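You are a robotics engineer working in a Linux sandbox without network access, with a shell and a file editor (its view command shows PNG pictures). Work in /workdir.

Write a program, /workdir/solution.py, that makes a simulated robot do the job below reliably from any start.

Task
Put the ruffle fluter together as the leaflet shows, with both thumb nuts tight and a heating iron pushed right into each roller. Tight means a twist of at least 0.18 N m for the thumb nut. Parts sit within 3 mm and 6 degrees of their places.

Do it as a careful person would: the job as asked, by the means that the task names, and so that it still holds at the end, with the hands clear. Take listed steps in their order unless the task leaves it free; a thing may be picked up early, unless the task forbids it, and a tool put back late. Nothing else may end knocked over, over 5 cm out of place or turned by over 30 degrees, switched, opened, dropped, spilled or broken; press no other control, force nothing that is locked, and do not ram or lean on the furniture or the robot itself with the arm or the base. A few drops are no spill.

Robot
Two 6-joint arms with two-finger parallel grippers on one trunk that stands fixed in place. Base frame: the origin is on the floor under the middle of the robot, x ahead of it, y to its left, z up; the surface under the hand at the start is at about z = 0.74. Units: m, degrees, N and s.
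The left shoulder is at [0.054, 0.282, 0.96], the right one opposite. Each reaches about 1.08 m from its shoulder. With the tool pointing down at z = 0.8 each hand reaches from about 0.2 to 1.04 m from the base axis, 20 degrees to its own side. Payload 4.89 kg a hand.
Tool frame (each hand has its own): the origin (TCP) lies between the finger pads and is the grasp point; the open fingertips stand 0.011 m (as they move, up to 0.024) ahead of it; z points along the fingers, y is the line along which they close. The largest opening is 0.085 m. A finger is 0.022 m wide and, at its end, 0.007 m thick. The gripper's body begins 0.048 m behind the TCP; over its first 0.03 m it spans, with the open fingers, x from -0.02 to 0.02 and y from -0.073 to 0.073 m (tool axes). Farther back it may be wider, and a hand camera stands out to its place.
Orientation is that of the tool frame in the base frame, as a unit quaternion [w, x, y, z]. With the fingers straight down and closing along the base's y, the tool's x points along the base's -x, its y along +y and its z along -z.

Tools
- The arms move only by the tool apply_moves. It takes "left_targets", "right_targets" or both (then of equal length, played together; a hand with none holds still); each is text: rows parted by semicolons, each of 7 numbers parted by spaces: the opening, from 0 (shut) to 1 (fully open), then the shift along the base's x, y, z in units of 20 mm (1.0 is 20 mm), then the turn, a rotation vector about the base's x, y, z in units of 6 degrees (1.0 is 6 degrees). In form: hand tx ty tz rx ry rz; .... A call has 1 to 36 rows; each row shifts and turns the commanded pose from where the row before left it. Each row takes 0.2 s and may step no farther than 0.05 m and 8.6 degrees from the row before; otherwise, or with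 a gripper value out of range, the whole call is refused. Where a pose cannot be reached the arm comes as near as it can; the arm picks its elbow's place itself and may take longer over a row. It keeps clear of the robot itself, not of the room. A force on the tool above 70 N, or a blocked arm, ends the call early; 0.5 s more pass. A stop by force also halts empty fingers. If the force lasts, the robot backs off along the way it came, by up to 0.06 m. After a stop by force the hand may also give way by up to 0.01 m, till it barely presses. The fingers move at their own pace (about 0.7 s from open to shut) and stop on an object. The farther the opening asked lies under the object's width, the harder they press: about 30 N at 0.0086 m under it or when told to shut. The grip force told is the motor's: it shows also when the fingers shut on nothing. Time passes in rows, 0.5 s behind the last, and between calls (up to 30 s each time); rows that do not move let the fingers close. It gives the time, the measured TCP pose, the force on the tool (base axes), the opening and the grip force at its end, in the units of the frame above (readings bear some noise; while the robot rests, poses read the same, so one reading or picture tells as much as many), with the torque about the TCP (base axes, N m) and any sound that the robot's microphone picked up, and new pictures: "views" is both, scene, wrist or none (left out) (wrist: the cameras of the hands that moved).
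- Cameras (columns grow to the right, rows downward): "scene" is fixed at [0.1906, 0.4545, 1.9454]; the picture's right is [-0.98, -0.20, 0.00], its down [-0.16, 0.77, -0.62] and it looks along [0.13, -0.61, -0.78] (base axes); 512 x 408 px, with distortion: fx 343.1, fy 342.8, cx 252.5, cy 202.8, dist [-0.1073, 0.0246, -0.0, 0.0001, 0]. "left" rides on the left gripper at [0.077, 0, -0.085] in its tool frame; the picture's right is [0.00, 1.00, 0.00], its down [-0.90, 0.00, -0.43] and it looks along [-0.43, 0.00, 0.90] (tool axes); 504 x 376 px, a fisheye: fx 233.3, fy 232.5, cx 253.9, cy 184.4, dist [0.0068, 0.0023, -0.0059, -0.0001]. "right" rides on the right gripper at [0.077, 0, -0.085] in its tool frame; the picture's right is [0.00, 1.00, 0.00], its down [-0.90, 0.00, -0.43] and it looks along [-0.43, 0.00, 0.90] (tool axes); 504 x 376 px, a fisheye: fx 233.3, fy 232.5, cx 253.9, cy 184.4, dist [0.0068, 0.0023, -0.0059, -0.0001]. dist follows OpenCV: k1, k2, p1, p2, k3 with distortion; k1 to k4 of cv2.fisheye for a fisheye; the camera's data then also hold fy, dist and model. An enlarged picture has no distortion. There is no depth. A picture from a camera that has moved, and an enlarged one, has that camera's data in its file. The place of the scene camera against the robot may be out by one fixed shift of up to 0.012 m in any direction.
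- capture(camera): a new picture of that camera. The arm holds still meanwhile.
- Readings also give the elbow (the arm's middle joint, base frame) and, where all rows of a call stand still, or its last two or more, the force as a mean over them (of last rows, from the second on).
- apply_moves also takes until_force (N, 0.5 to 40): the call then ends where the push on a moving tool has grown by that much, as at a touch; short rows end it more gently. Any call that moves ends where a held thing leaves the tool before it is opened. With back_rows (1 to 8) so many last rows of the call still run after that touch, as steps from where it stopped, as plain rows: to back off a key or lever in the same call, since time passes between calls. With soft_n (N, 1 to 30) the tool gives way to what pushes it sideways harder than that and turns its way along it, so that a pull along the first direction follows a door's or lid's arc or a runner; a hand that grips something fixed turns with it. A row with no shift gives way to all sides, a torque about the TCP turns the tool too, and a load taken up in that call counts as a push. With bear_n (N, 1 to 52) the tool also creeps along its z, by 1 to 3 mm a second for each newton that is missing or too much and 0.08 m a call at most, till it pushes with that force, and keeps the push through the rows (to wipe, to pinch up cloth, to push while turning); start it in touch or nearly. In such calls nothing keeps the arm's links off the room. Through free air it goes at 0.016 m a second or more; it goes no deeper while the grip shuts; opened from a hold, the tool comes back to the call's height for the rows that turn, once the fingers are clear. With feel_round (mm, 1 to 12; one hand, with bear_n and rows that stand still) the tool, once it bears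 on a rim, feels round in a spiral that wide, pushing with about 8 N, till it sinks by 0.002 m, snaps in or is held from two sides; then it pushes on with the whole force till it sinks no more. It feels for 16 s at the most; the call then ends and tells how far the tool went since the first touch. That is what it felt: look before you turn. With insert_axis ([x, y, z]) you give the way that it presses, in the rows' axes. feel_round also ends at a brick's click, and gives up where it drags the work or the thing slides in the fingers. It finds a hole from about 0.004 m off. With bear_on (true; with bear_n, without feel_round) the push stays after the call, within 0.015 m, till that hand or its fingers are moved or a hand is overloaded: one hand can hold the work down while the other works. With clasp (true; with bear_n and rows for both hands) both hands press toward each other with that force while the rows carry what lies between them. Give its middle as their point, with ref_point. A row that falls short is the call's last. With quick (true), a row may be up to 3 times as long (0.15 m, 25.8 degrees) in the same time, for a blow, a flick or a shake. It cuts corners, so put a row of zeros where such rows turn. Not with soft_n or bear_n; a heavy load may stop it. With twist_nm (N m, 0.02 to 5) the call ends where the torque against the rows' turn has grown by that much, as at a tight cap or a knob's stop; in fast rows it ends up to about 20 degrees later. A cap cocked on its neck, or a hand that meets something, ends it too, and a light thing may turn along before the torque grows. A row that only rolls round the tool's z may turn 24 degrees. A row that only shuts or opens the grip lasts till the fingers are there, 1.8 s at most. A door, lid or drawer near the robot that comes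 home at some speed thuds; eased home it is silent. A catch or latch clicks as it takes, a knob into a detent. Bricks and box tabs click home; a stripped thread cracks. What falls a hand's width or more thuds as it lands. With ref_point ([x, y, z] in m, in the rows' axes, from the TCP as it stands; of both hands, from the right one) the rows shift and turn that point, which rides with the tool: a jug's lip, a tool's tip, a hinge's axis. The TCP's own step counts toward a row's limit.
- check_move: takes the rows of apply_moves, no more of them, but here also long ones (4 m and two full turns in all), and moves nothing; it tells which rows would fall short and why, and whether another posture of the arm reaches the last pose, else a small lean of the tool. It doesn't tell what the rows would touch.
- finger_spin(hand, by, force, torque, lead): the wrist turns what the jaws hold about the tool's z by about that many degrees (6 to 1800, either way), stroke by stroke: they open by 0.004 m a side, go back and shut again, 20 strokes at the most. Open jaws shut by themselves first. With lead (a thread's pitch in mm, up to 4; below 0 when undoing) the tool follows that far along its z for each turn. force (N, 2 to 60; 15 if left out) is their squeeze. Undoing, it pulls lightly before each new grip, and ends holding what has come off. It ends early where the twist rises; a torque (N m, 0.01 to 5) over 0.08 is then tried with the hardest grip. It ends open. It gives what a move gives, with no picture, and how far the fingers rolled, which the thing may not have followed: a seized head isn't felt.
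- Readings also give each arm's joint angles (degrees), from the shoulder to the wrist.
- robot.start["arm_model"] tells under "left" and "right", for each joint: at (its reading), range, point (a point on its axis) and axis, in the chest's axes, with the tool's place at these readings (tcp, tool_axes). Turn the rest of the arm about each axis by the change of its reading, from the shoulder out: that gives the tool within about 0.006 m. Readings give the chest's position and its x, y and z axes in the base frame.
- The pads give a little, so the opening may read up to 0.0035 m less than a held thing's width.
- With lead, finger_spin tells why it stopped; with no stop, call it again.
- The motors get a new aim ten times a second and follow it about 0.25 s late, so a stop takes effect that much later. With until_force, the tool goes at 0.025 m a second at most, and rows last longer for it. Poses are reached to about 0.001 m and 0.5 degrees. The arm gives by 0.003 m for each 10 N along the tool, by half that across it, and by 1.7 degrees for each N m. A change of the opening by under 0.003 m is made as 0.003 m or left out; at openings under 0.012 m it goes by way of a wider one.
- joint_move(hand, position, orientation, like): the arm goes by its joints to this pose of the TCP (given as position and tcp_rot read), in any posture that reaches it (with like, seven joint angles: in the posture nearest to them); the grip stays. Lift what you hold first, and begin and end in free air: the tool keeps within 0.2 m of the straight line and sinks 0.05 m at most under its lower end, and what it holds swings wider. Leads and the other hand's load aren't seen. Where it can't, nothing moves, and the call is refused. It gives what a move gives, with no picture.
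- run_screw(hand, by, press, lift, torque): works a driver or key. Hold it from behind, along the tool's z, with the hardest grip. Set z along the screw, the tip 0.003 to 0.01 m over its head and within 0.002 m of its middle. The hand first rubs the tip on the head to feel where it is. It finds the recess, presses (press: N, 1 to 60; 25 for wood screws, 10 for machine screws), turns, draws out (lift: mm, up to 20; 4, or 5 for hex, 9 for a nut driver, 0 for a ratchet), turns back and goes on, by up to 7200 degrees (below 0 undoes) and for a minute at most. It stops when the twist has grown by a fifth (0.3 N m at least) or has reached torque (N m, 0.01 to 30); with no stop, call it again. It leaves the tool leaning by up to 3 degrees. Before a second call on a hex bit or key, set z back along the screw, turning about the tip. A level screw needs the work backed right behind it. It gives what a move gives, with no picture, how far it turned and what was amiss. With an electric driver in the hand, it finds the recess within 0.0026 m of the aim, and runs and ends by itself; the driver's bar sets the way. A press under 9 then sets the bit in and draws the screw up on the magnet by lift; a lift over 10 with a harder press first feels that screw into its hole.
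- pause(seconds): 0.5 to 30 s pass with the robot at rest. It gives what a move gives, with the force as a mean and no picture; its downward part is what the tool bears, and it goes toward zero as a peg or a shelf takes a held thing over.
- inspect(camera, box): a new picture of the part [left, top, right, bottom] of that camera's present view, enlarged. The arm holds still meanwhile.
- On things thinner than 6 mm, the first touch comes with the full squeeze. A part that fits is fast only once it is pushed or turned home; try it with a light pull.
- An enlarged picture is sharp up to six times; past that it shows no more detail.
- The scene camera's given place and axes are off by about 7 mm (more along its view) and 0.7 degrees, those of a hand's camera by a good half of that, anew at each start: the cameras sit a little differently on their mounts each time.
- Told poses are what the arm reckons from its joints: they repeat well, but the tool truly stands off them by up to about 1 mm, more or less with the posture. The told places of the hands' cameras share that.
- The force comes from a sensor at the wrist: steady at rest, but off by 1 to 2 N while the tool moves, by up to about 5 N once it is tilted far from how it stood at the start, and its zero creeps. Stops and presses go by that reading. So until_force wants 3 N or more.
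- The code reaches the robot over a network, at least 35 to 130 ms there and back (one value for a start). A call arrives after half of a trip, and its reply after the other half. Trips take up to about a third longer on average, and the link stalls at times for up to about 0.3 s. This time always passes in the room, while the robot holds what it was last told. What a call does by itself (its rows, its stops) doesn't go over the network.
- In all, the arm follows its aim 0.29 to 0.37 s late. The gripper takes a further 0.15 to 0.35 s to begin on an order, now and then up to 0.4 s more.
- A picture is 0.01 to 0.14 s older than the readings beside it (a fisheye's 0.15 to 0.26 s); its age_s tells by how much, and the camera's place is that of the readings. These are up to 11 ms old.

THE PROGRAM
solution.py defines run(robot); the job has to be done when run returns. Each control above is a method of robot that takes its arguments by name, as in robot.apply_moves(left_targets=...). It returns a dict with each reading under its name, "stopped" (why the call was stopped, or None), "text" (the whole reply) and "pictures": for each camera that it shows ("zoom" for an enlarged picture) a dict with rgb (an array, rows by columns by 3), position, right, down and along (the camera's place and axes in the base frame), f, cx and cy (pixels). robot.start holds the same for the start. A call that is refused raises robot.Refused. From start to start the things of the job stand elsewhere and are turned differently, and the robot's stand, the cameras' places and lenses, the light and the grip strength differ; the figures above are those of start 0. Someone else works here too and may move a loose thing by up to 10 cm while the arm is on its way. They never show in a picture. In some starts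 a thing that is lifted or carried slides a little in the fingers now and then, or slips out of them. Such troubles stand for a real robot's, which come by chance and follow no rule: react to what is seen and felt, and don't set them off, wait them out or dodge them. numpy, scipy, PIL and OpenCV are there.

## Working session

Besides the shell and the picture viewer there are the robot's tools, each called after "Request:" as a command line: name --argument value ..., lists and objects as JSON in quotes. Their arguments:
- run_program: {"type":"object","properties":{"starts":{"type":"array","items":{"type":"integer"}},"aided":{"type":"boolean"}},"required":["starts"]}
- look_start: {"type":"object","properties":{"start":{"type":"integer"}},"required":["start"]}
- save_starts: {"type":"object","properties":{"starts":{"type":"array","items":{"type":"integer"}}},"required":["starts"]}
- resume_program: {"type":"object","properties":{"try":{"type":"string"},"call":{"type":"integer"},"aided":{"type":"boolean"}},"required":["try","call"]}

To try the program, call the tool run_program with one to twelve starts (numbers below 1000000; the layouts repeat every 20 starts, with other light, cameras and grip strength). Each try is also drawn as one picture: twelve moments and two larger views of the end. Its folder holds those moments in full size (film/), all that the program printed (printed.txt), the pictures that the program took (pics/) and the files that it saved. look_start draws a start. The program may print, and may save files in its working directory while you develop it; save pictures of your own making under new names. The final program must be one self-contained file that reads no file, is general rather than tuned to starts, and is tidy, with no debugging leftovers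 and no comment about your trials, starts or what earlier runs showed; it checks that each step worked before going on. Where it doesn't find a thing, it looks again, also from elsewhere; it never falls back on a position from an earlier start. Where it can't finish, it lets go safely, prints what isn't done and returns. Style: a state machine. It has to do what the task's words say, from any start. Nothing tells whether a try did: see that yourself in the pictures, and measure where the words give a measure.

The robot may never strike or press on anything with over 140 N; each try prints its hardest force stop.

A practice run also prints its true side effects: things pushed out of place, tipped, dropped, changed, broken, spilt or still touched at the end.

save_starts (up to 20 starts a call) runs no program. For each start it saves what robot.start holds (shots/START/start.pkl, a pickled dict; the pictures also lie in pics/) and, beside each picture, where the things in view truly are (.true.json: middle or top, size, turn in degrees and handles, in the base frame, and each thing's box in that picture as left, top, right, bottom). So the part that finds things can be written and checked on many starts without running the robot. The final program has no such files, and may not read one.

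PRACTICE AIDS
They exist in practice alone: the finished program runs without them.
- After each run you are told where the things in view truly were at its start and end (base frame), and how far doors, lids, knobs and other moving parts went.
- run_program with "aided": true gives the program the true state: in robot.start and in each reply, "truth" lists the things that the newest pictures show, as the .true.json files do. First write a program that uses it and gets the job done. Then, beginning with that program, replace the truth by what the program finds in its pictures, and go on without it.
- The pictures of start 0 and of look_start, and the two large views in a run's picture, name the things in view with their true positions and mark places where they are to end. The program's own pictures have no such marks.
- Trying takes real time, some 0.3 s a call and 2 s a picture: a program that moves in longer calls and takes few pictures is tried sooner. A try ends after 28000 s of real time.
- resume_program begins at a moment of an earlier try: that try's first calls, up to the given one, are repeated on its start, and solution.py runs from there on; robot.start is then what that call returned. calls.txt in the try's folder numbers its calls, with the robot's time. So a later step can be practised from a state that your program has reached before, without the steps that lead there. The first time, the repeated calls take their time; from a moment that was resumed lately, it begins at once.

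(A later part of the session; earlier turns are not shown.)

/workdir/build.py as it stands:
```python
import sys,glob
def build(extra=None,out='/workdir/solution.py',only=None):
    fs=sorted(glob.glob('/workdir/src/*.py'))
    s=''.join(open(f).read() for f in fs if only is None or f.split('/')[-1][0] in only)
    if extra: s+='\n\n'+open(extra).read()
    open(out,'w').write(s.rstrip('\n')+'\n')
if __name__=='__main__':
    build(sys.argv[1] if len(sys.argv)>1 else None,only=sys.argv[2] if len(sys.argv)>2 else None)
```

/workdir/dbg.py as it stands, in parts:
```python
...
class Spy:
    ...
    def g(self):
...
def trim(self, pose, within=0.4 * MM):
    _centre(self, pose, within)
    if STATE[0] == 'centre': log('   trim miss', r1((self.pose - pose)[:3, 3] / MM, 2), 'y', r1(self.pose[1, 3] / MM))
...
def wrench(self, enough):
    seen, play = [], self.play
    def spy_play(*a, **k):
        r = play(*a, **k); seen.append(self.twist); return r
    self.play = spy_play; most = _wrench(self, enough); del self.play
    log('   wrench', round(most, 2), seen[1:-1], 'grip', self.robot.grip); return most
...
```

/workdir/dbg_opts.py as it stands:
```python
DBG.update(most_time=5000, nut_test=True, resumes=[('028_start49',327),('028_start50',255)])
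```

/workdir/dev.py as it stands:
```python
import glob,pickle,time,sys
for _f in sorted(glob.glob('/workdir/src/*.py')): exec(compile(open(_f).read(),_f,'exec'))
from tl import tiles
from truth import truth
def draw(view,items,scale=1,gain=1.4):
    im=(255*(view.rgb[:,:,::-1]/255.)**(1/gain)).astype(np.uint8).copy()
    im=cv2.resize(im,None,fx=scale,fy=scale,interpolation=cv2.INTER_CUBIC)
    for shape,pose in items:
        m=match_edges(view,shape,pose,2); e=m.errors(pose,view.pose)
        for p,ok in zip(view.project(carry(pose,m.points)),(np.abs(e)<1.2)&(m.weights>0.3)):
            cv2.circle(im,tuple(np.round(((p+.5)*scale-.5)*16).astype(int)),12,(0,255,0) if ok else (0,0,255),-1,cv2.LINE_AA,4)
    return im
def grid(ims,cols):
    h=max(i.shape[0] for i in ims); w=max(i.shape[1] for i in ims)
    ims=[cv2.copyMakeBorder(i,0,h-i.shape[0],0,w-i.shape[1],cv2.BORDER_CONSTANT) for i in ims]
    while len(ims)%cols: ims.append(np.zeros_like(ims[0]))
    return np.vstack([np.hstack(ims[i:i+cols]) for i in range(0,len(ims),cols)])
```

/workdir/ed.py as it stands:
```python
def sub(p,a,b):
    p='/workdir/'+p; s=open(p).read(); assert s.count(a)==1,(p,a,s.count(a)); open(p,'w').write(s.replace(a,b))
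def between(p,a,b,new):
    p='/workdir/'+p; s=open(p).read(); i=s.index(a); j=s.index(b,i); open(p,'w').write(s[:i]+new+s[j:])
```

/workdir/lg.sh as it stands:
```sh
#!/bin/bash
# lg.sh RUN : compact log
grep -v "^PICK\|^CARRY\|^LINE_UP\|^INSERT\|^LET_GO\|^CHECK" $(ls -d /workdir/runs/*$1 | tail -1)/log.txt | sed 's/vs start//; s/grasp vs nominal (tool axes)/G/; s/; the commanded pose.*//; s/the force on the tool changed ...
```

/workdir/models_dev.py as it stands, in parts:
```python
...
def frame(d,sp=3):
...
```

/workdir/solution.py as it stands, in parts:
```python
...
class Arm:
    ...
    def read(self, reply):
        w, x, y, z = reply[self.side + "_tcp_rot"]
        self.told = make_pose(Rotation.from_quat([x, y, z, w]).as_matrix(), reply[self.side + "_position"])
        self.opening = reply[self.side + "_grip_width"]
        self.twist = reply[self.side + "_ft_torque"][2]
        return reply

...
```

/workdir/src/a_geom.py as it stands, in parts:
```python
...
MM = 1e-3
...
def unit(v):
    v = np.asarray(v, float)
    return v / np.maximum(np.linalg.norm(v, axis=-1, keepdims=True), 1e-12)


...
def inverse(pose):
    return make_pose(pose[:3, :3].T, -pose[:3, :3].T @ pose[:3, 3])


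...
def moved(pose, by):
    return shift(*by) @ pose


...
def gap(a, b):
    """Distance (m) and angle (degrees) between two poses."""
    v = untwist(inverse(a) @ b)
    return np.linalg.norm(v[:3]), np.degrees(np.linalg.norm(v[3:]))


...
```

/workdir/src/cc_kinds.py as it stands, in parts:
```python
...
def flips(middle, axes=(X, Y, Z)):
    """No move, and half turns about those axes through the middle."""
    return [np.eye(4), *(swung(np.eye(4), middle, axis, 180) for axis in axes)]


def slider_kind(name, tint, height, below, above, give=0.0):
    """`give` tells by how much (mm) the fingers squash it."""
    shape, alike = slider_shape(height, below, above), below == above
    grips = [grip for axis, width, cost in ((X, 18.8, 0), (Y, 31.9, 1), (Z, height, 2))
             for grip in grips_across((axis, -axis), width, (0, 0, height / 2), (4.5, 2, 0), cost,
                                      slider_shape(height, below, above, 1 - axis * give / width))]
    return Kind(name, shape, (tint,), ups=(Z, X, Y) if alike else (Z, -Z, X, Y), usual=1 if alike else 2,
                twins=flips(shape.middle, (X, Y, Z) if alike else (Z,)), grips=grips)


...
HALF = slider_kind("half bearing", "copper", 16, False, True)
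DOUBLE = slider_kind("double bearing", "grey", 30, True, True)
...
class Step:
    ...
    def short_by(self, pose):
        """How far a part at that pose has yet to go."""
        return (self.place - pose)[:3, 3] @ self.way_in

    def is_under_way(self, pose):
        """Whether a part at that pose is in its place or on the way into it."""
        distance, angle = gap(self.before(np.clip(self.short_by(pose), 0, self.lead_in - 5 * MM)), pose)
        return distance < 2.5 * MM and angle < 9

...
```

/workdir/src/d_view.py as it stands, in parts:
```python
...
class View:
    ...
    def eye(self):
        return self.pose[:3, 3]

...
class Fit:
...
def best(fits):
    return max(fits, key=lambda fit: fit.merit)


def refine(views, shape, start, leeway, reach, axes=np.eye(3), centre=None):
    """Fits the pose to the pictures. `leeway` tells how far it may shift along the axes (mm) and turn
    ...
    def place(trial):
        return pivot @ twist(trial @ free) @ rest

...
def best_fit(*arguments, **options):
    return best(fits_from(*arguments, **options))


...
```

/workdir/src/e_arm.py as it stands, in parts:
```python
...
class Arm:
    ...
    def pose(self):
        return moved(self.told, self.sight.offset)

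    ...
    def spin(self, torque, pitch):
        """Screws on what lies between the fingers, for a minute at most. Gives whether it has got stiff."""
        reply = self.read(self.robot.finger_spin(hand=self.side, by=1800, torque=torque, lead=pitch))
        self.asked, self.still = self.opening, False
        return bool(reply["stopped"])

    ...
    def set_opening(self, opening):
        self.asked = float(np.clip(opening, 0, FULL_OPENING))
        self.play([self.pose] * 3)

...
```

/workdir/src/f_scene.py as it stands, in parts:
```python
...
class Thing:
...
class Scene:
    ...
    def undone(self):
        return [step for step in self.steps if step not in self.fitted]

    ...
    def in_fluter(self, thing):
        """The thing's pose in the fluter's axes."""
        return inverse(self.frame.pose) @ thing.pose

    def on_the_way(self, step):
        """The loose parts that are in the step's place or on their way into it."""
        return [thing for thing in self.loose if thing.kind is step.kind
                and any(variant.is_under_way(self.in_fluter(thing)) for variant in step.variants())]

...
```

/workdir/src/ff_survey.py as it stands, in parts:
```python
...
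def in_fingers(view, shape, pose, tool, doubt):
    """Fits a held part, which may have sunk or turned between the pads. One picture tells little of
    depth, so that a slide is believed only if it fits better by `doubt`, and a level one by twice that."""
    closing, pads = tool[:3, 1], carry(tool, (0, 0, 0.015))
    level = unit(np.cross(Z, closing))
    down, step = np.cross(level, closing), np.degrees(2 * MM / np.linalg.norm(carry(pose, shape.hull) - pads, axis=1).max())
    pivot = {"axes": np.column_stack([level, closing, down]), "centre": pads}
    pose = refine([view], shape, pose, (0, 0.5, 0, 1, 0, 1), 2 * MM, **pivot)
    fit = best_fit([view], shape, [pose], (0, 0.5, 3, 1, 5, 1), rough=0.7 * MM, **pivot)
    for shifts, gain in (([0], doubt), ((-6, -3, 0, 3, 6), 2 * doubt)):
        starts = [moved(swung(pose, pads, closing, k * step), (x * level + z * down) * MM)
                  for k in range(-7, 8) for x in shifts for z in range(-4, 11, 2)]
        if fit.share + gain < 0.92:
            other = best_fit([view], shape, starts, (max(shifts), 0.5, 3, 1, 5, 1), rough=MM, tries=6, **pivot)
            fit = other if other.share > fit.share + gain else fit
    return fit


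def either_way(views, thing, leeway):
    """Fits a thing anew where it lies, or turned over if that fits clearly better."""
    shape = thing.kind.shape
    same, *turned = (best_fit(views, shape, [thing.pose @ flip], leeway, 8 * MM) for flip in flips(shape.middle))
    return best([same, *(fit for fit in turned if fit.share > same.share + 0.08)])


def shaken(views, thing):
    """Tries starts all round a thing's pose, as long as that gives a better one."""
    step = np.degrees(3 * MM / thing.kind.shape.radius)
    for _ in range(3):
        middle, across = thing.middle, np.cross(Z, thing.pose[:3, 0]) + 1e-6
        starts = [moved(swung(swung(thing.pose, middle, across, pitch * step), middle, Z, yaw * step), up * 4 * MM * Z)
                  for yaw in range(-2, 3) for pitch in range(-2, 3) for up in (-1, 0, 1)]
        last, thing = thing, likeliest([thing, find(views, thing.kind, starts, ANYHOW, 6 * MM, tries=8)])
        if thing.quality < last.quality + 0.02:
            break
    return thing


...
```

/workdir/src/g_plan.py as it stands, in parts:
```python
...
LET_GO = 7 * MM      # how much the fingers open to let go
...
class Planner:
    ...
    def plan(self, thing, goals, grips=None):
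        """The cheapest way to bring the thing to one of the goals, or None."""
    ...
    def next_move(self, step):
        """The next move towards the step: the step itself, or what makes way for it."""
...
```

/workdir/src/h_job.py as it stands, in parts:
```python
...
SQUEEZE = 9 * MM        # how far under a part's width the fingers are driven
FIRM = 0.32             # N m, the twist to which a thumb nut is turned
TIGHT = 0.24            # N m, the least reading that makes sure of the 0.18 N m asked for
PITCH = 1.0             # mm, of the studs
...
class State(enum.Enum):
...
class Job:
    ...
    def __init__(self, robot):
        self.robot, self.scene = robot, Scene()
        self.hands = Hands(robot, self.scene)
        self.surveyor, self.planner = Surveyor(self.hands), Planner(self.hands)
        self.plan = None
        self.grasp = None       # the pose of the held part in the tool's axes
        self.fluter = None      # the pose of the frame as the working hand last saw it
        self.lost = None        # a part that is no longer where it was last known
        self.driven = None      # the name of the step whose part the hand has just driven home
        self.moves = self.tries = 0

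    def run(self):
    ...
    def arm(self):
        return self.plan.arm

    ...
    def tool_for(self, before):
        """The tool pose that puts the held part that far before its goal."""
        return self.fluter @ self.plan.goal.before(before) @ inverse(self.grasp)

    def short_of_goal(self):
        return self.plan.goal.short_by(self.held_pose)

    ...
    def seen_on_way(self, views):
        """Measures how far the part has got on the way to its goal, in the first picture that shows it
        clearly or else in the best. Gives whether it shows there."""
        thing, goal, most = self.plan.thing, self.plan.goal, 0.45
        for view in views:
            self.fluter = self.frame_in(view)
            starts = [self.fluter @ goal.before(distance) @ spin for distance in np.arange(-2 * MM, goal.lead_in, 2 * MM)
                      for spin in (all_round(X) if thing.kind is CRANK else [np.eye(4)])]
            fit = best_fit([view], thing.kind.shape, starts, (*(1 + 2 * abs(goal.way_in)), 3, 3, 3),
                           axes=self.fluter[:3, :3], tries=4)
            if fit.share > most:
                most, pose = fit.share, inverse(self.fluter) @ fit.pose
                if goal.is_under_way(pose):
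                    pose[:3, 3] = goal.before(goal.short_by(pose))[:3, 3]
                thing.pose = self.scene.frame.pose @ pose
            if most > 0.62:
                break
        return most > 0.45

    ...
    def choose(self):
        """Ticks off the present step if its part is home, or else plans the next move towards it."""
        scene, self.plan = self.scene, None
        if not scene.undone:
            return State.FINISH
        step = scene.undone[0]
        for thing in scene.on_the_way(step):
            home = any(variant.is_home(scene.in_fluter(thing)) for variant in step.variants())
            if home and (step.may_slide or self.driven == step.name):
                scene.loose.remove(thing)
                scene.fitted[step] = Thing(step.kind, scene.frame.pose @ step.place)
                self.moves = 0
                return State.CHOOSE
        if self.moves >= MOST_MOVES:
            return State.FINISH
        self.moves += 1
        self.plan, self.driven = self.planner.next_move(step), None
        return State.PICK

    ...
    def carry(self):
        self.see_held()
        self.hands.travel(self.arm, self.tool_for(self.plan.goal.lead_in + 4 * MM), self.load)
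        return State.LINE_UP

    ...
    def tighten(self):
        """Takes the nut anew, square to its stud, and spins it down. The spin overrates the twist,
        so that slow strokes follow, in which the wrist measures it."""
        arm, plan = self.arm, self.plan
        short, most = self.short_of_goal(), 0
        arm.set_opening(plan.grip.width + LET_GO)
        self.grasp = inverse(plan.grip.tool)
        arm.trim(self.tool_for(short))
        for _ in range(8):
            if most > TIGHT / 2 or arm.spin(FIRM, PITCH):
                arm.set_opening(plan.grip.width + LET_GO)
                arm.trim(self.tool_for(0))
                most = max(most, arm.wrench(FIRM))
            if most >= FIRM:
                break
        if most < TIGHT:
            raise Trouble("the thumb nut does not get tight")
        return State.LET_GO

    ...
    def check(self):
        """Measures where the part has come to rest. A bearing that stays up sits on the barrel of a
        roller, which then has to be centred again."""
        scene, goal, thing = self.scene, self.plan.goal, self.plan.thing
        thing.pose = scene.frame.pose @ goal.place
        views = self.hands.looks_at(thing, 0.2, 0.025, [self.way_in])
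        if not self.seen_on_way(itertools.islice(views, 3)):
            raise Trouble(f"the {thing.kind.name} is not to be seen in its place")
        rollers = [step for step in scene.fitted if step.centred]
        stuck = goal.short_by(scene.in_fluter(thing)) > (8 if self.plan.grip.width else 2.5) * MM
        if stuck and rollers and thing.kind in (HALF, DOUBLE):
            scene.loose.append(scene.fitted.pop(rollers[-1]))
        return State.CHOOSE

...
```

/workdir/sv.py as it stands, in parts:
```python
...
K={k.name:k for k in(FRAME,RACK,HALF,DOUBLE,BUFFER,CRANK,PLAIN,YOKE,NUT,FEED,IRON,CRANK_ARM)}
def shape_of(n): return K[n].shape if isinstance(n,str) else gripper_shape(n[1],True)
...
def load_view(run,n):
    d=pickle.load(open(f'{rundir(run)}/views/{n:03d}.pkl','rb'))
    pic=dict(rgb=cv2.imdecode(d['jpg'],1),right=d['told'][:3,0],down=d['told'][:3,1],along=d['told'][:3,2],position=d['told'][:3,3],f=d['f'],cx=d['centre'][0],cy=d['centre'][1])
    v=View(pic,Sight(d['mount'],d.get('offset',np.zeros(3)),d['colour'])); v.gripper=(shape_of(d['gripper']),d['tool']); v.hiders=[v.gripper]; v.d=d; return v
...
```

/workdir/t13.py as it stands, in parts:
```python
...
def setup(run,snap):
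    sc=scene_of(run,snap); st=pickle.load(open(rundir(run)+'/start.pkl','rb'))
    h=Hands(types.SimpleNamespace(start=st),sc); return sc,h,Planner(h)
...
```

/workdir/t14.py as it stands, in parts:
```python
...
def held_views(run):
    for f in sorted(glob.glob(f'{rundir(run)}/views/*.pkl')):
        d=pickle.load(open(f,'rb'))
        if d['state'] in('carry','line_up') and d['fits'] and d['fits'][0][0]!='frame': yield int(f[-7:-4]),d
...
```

```bash
cd /workdir && python3 - <<'E'
from ed import *
between('src/ff_survey.py','def either_way(','def shaken(','''def either_way(views, thing, leeway, slide=8 * MM):
    """Fits a thing anew where it lies, or turned over if that fits clearly better."""
    kind = thing.kind
    others = [flip for flip in flips(kind.shape.middle) if all(gap(flip, twin)[1] > 1 for twin in kind.twins)]
    same, *turned = (best_fit(views, kind.shape, [thing.pose @ flip], leeway, slide) for flip in [np.eye(4), *others])
    return best([same, *(fit for fit in turned if fit.merit > same.merit + 12)])


''')
sub('src/h_job.py','''            if fit.share > most:
''','''            if thing.kind is HALF:
                fit = either_way([view], Thing(HALF, fit.pose), (1, 1, 1, 3, 3, 3), slide=0)
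            if fit.share > most:
''')
sub('src/h_job.py','''                self.moves = 0
                return State.CHOOSE
''','''                if len(scene.fitted) > self.most_fitted:
                    self.most_fitted, self.moves = len(scene.fitted), 0
                return State.CHOOSE
''')
sub('src/h_job.py','''        self.moves = self.tries = 0
''','''        self.moves = self.tries = self.most_fitted = 0
''')
sub('src/h_job.py','''        stuck = goal.short_by(scene.in_fluter(thing)) > (8 if self.plan.grip.width else 2.5) * MM
        if stuck and rollers and thing.kind in (HALF, DOUBLE):
''','''        pose = scene.in_fluter(thing)
        stuck = goal.is_under_way(pose) and goal.short_by(pose) > (8 if self.plan.grip.width else 2.5) * MM
        if stuck and rollers and thing.kind in (HALF, DOUBLE):
''')
sub('src/cc_kinds.py','(4.5, 2, 0), cost,','(4.5, 2, 0, -2.5), cost,')
between('src/h_job.py','''        short, most = self.short_of_goal(), 0''','''        if most < TIGHT''','''        short, most = self.short_of_goal(), 0
        arm.set_opening(plan.grip.width + LET_GO)
        self.grasp = inverse(plan.grip.tool)
        arm.trim(self.tool_for(short))
        for _ in range(11):
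            if most > TIGHT / 2 or arm.spin(FIRM, PITCH):
                arm.set_opening(plan.grip.width + LET_GO)
                arm.trim(self.tool_for(0))
                most = max(most, arm.wrench(FIRM))
            if most >= FIRM:
                break
''')
sub('src/h_job.py','''FIRM = 0.32             # N m, the twist to which a thumb nut is turned
TIGHT = 0.24 ''','''FIRM = 0.3              # N m, the twist to which a thumb nut is turned, if the fingers can give it
TIGHT = 0.21 ''')
E
python3 build.py dbg.py; cat > t30.py <<'E'
from t18 import *
import time
def show(sc,pl):
    t0=time.time()
    try:
        p=pl.next_move(sc.undone[0]); print(' ->',p.arm.side,p.thing.kind.name,p.goal.name,np.round(p.grip.tool[:3,3]/MM),np.round(p.grip.tool[:3,0],2),round(p.cost,1),round(time.time()-t0,1), np.round((sc.frame.pose@p.goal.place)[:3,3],3),np.round(p.goal.place[2,:3],2),p.stand_off)
    except Trouble as e: print(e)
if __name__=='__main__':
    sc,h,pl=setup('028_start49',327); t=sc.on_the_way(sc.undone[0])[0]; t.pose=t.pose@flips(HALF.shape.middle)[1]; show(sc,pl)
    for snap in (129,):
        sc,h,pl=setup('028_start50',snap); s,t=list(sc.fitted.items())[-1]; del sc.fitted[s]; t.pose=t.pose@flips(HALF.shape.middle)[1]; sc.loose.append(t); show(sc,pl)
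E
python3 t30.py; ./lg.sh 033_start50 | grep -B12 -A3 "!!! Trouble the \(crank\|half\)" | cut -c1-170
```

```text
 -> right half bearing free spot [ 0. -0. 35.] [ 0. -1. -0.] 68.0 3.0 [0.58 0.19 0.74] [0. 0. 1.] 0.0
 -> left half bearing free spot [ 0. 14. -6.] [-0.    0.71  0.71] 40.1 1.1 [0.583 0.2   0.757] [0. 1. 0.] 0.0
   fit 2 crank roller share 0.46 merit -15  [0 -0.1 0.5] [-0.2 0.3 0.1]
   fit 2 crank roller share 0.62 merit 46  [0.7 -0.1 9.8] [-0.5 7.7 0.5]
   fit 2 crank roller share 0.64 merit 54  [7.3 -0.1 9.7] [-0.5 7.9 0.5]
   opening 28.8 G [0.7 1.1 0.8] [-0.6 1.4 -0.1]
   at [0.1 -0.3 2.5] [-0.3 -0.3 0.1] force [0.5 -2.6 -4.0]
   at [0.1 -0.3 2.5] [-0.3 -0.3 0.1] force [0.5 -2.6 -4.0]
   fit 3 frame share 0.79 merit 145  [0.1 0.5 0] [0 0 0]
   fit 3 crank roller share 0.33 merit -101  [-0.6 5.1 28.3] [31.4 0.1 5.3]
   fit 4 frame share 0.68 merit 245  [-0.9 -0.2 0] [0 0 0]
   fit 4 crank roller share 0.29 merit -109  [-1.2 8.6 35.4] [59.5 0.1 9.3]
   fit 5 frame share 0.7 merit 265  [-0.5 0.1 0] [0 0 0]
   fit 5 crank roller share 0.26 merit -116  [-2.4 5.0 47.0] [149.4 -0.5 22.9]
   !!! Trouble the crank roller is not to be seen in its place
RECOVER call 28 view 6 t 601.2 
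SEEK call 28 view 6 t 601.2 
   examine 11 plain roller [0.574 -0.1 0.77] 0.59 -> crank roller [0.592 -0.112 0.754] [0 0.97 0.26] 0.76
--
   at [-0.5 -0.2 29.1] [0.1 0 0.3] force [-1.3 -0.6 1.7]
   at [-0.5 -0.2 29.1] [0.1 0 0.3] force [-1.3 -0.6 1.7]
   at [-0.5 -0.2 29.1] [0.1 0 0.3] force [-1.3 -0.6 1.7]
   fit 50 half bearing share 0.41 merit -23  [0.1 0 -0.1] [0.1 0.4 0]
   fit 50 half bearing share 0.42 merit -20  [3.2 0 5.8] [0 30.7 0]
   fit 50 half bearing share 0.43 merit -19  [8.8 0 6.3] [0 30.5 0]
   fit 51 frame share 0.89 merit 79  [0.2 0.1 0] [0 0 0]
   opening 18.9 G [-1.2 2.1 -0.4] [-0.2 1.5 -0.1]
   stop 273 right [0.6485 0.0856 0.8785] stopped in row 8 (right hand): touch
   at [-0.4 -0.6 29.2] [0 0.1 -0.1] force [-0.9 0.2 2.1]
   at [-0.4 -0.6 29.2] [0 0.1 -0.1] force [-0.9 0.2 2.1]
   at [-0.4 -0.6 29.2] [0 0.1 -0.1] force [-0.9 0.2 2.1]
   !!! Trouble the half bearing does not go in
RECOVER call 274 view 52 t 1060.8 
   stop 277 right [0.4584 0.0835 0.7698] stopped in row 8 (right hand): touch
SEEK call 279 view 52 t 1071.0 
```

```bash
cd /workdir && ./lg.sh 033_start50 | grep -A22 "plan.*half.*left upper" | head -24| cut -c1-170; python3 sv.py 033_start50 41-44 50 -s 0.6 -c 5
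```

```text
   plan right half bearing [0.466 0.084 0.749] -> left upper half bearing tilts 0 0 grip [0 0 -14.1] [0 1.0 0] open 30.8 standoff 12.0 cost 7.0 goalcost 0 cpu 5.1
   fit 42 half bearing share 0.97 merit 139  [0.2 0.5 0] [0 0 0.5]
   fit 42 half bearing share 0.84 merit 117  [0.2 0.5 0] [0 0 0.5]
   fit 42 half bearing share 0.84 merit 119  [0.1 0.4 0] [0 0 0.5]
   fit 42 half bearing share 0.98 merit 142  [0.1 0.4 0] [0 0 0.5]
   opening 18.9 G [-0.1 0 0] [0.3 -0.2 0.1]
   fit 43 half bearing share 0.82 merit 84  [0.1 0.1 0.3] [0 0.5 -0.2]
   opening 18.9 G [0 0.8 0.2] [0 0.3 0]
   fit 44 half bearing share 0.35 merit -38  [0 0.1 -1.2] [-0.2 -0.3 -0.1]
   fit 44 half bearing share 0.36 merit -37  [3.2 0 4.9] [0.3 26.7 -0.1]
   fit 44 half bearing share 0.4 merit -26  [8.3 0 5.6] [0.2 32.9 -0.1]
   fit 45 frame share 0.89 merit 82  [-0.2 -0.1 0] [0 0 0]
   opening 18.9 G [-0.1 2.0 -0.9] [-0.8 -0.1 0.2]
   stop 246 right [0.6504 0.0847 0.8783] stopped in row 8 (right hand): touch
   at [0.6 0 29.6] [0.1 0.2 -0.4] force [-1.0 -0.3 1.4]
   at [0.6 0 29.6] [0.1 0.2 -0.4] force [-1.0 -0.3 1.4]
   at [0.6 0 29.6] [0.1 0.2 -0.4] force [-1.0 -0.3 1.4]
   fit 46 half bearing share 0.32 merit -47  [0.1 0 -0.7] [0.2 0.8 -0.1]
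   fit 46 half bearing share 0.36 merit -35  [2.3 0 5.9] [0.4 23.7 -0.2]
   fit 46 half bearing share 0.44 merit -17  [8.0 -0.1 5.8] [0.5 34.0 0]
   fit 47 frame share 0.91 merit 82  [0 0.1 0] [0 0 0]
   opening 18.9 G [-1.3 1.9 -0.2] [-0.5 0.7 0]
   stop 255 right [0.6487 0.0855 0.8786] stopped in row 8 (right hand): touch
--
```

View /workdir/v/a.png

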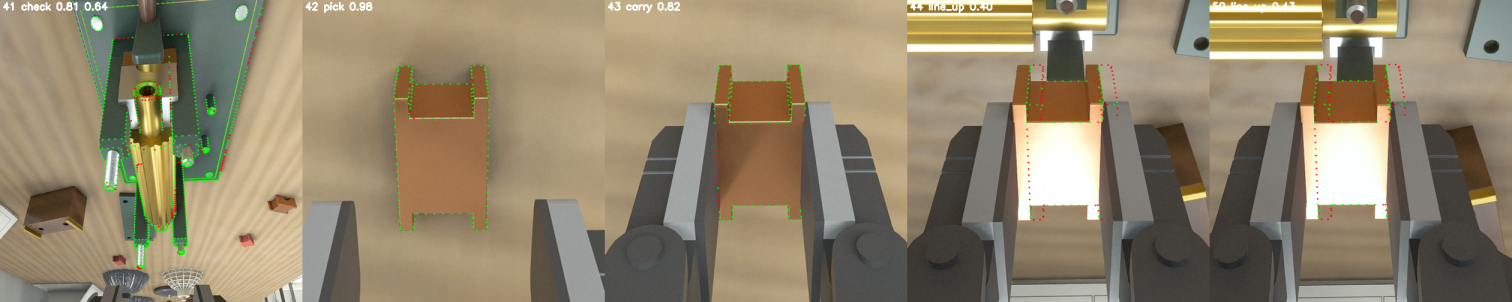

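```bash
cd /workdir && cat t29.py; (timeout 560 python3 t29.py 'half|double|buffer' > t29_before.txt 2>&1 &) ; sleep 5; python3 - <<'E'
from ed import *
sub('src/ff_survey.py','''    pose = refine([view], shape, pose, (0, 0.5, 0, 1, 0, 1), 2 * MM, **pivot)
''','''    starts = [moved(pose, aside * MM * closing) for aside in (-1.6, -0.8, 0, 0.8, 1.6)]
    pose = best_fit([view], shape, starts, (0, 0.5, 0, 1, 0, 1), rough=MM, **pivot).pose
''')
E
timeout 550 python3 t29.py 'half|double|buffer' > t29_after.txt 2>&1; sleep 8; cut -c1-250 t29_before.txt t29_after.txt
```

```text
from t27 import *
import t24
C=[c for c in cases2() if re.search(sys.argv[1],c[2]) and load_view(c[0],c[1]).d['state']=='line_up']; report(C)
```

```bash
cd /workdir && cat t27.py; sed -n 1,40p t24.py; pgrep -f t29
```

```text
# candidates per hypothesis for held views; truth = nominal grasp at CARRY
from t24 import *
def cases2():
    out=[]
    for run in RUNS:
        prev=None
        for n,d in held_views(run):
            name,pose,share,start,hid=d['fits'][0]; k=K[name]
            if d['state']=='carry':
                gi=min(range(len(k.grips)),key=lambda i:gap(k.grips[i].tool,inverse(start)@d['tool'])[1]*MM+gap(k.grips[i].tool,inverse(start)@d['tool'])[0])
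                prev=(n,inverse(d['tool'])@start,gi); out.append((run,n,name,*prev[1:]))
            elif prev and prev[0]==n-1: out.append((run,n,name,*prev[1:]))
    return out
def hyps(v,shape,pose,tool):
    closing, pads = tool[:3, 1], carry(tool, (0, 0, 0.015)); level = unit(np.cross(Z, closing))
    down, step = np.cross(level, closing), np.degrees(2 * MM / np.linalg.norm(carry(pose, shape.hull) - pads, axis=1).max())
    pivot = {"axes": np.column_stack([level, closing, down]), "centre": pads}
    f0=best_fit([v],shape,[pose],(0,.5,0,1,0,1),rough=1*MM,**pivot)
    f1=best_fit([v],shape,[f0.pose],(0,.5,3,1,5,1),rough=.6*MM,**pivot)
    starts=[moved(swung(f0.pose,pads,closing,k*step),z*down*MM) for k in range(-7,8) for z in range(-4,11,2)]
    f2=best_fit([v],shape,starts,(0,.5,3,1,5,1),tries=6,rough=1*MM,**pivot)
    return f0,f1,f2
SH={}
def one2(c):
    run,n,name,grasp,gi=c; k=K[name]; v=load_view(run,n); d=v.d; tool=d['tool']; v.hiders=[(shape_of(a),b) for a,b in d['fits'][0][4]]
    true=tool@grasp; rng=np.random.default_rng(n); closing=tool[:3,1]; level=unit(np.cross(Z,closing)); res=[]
    shape=SH.get(name) or k.grips[gi].shape or k.shape; pads=carry(tool,(0,0,.015)); arm=np.linalg.norm(carry(true,shape.hull)-pads,axis=1).max()
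    ends=shape.middle+np.outer((-1,1),np.eye(3)[shape.size.argmax()]*shape.size/2)
    for j in range(2):
        start=true if j==0 else moved(swung(true,pads,closing,np.degrees(rng.uniform(-9,9)*MM/arm)),rng.uniform(0,4)*MM*Z)
        for f in hyps(v,shape,start,tool):
            e=(carry(f.pose,ends)-carry(true,ends))/MM; res.append((np.abs(e@level).max(),np.abs(e[:,2]).max(),f.share))
    return res
def rep(C,tag=''):
    with mp.Pool(2) as p: R=np.array(p.map(one2,C))
    for name in sorted({c[2] for c in C}):
        i=[j for j,c in enumerate(C) if c[2]==name]; r=R[i]; P=lambda x,q=(10,50,90):np.percentile(x,q).round(2)
        print(tag,f'{name:14}{len(i):3} s0',P(r[:,0,2]),'gain1',P(r[:,1,2]-r[:,0,2],(50,90)),'gain2',P(r[:,2,2]-r[:,0,2],(50,90)),'err1',P(r[:,1,1],(50,90)),'| moved gain',P(r[:,5,2]-r[:,3,2],(10,50)),'err',P(r[:,5,1],(50,75,90)))
    return R
if __name__=='__main__':
    C=[c for c in cases2() if 'plain' in c[2]]
    for sp,dev.RIM in (((2.5,2.5),14.2),((5,1.2),14.2),((5,1.2),13.7)):
        SH['plain roller']=roller_shape(spacings=sp); rep(C,(sp,dev.RIM))
from t14 import *
import dev, multiprocessing as mp
RUNS=[r for r in sorted(glob.glob('/workdir/runs/02[2-9]*')+glob.glob('/workdir/runs/0[3-9]*')) if '117' not in r and os.path.exists(r+'/views')] if (os:=__import__('os')) else 0
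def cases():
    out=[]
    for run in RUNS:
        prev=None
        for n,d in held_views(run):
            name,pose,share,start,hid=d['fits'][0]; k=K[name]
            if d['state']=='carry':
                g=min(k.grips,key=lambda g:gap(g.tool,inverse(start)@d['tool'])[1]*MM+gap(g.tool,inverse(start)@d['tool'])[0])
                dist,ang=gap(inverse(pose)@d['tool'],inverse(start)@d['tool'])
                ok=ang<2.5 and np.linalg.norm(carry(pose,k.shape.middle)-carry(start,k.shape.middle))<1.8*MM and share>.55
                prev=(n,inverse(d['tool'])@pose,next(i for i,x in enumerate(k.grips) if x is g)) if ok else None
            elif prev and prev[0]==n-1: out.append((run,n,name,prev[1],prev[2]))
    return out
def one(c):
    run,n,name,grasp,gi=c; k=K[name]; v=load_view(run,n); d=v.d; tool=d['tool']; v.hiders=[(shape_of(a),b) for a,b in d['fits'][0][4]]
    true=tool@grasp; rng=np.random.default_rng(n); closing=tool[:3,1]; level=unit(np.cross(Z,closing)); res=[]
    shape=k.grips[gi].shape or k.shape; pads=carry(tool,(0,0,.015)); arm=np.linalg.norm(carry(true,shape.hull)-pads,axis=1).max()
    ends=shape.middle+np.outer((-1,1),np.eye(3)[shape.size.argmax()]*shape.size/2)
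    for j in range(3):
        start=true if j==0 else moved(swung(true,pads,closing,np.degrees(rng.uniform(-9,9)*MM/arm)),rng.uniform(0,6)*MM*Z)
        f=dev.in_fingers(v,shape,start,tool,0.1); e=(carry(f.pose,ends)-carry(true,ends))/MM
        res.append((np.abs(e@level).max(),np.abs(e[:,2]).max(),f.share))
    return res
def report(C,verbose=True):
    with mp.Pool(2) as p: R=np.array(p.map(one,C))
    for name in sorted({c[2] for c in C}):
        i=[j for j,c in enumerate(C) if c[2]==name]; r=R[i]; bad=(r[...,0]>1.5)|(r[...,1]>3)
        print(f'{name:15}{len(i):3} share {np.percentile(r[:,0,2],(10,50)).round(2)} same: bad {bad[:,0].sum()} med {np.median(r[:,0,:2],0).round(1)} | moved: bad {bad[:,1:].sum()} med {np.median(r[:,1:,:2],(0,1)).round(1)}', [(C[j][0][-12:].replace('_start','/'),C[j][1]) for j,b in zip(i,bad[:,0]) if b][:6] if verbose else '')
    return R
if __name__=='__main__':
    C=[c for c in cases() if re.search(sys.argv[1],c[2])]; report(C)
```

```bash
cd /workdir && cat > t33.py <<'E'
from t14 import *
import multiprocessing as mp
def one(c):
    run,n=c; v=load_view(run,n); d=v.d; name,pose,share,start,hid=d['fits'][0]; v.hiders=[(shape_of(a),b) for a,b in hid]; tool=d['tool']
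    k=K[name]; g=min(k.grips,key=lambda g:gap(g.tool,inverse(start)@tool)[1]); shape=g.shape or k.shape
    closing,pads=tool[:3,1],carry(tool,(0,0,.015)); level=unit(np.cross(Z,closing)); pivot={"axes":np.column_stack([level,closing,np.cross(level,closing)]),"centre":pads}
    out=[]
    for off in (-1.5,0,1.5):
        p=moved(start,off*MM*closing)
        a=refine([v],shape,p,(0,.5,0,1,0,1),2*MM,**pivot)
        b=best_fit([v],shape,[moved(p,s*MM*closing) for s in (-1.6,-.8,0,.8,1.6)],(0,.5,0,1,0,1),rough=MM,**pivot).pose
        out.append([best_fit([v],shape,[q],(0,.5,3,1,5,1),rough=.7*MM,**pivot).share-share for q in (a,b)])
    return name,out
C=[(r[5:],n) for r in sorted(glob.glob('runs/028_start4[148]'))+['runs/033_start50'] for n,d in held_views(r[5:]) if d['state']=='line_up']
with mp.Pool(2) as p: R=p.map(one,C)
for name in sorted({r[0] for r in R}):
    a=np.array([r[1] for r in R if r[0]==name]); print(name,len(a),'lost old',(a[...,0]<-.1).sum(0),'new',(a[...,1]<-.1).sum(0),'mean',a.mean((0,1)).round(2))
E
time timeout 500 python3 t33.py
```

```text
crank roller 7 lost old [6 0 4] new [0 0 0] mean [-0.09  0.01]
double bearing 8 lost old [1 1 0] new [1 1 1] mean [-0.01 -0.01]
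feed block 7 lost old [0 1 2] new [1 1 1] mean [-0.03 -0.02]
half bearing 19 lost old [0 0 0] new [0 0 0] mean [0.03 0.06]
heating iron 8 lost old [4 0 3] new [0 0 0] mean [-0.12 -0.  ]
plain roller 4 lost old [2 0 4] new [0 0 0] mean [-0.13  0.01]
rubber buffer 8 lost old [0 0 1] new [0 0 0] mean [-0.01  0.02]
thumb nut 10 lost old [0 0 1] new [0 0 1] mean [-0.01 -0.01]
yoke 4 lost old [1 0 0] new [0 0 0] mean [-0.01  0.04]
real	0m54.257s
user	1m43.546s
sys	0m0.806s
```

```bash
cd /workdir && echo "DBG.update(most_time=5000, nut_test=False)" > dbg_opts.py; python3 build.py dbg.py; python3 -c "import ast;ast.parse(open('solution.py').read())"; cp -r src /tmp/src_1315
```

```text
(no output)
```

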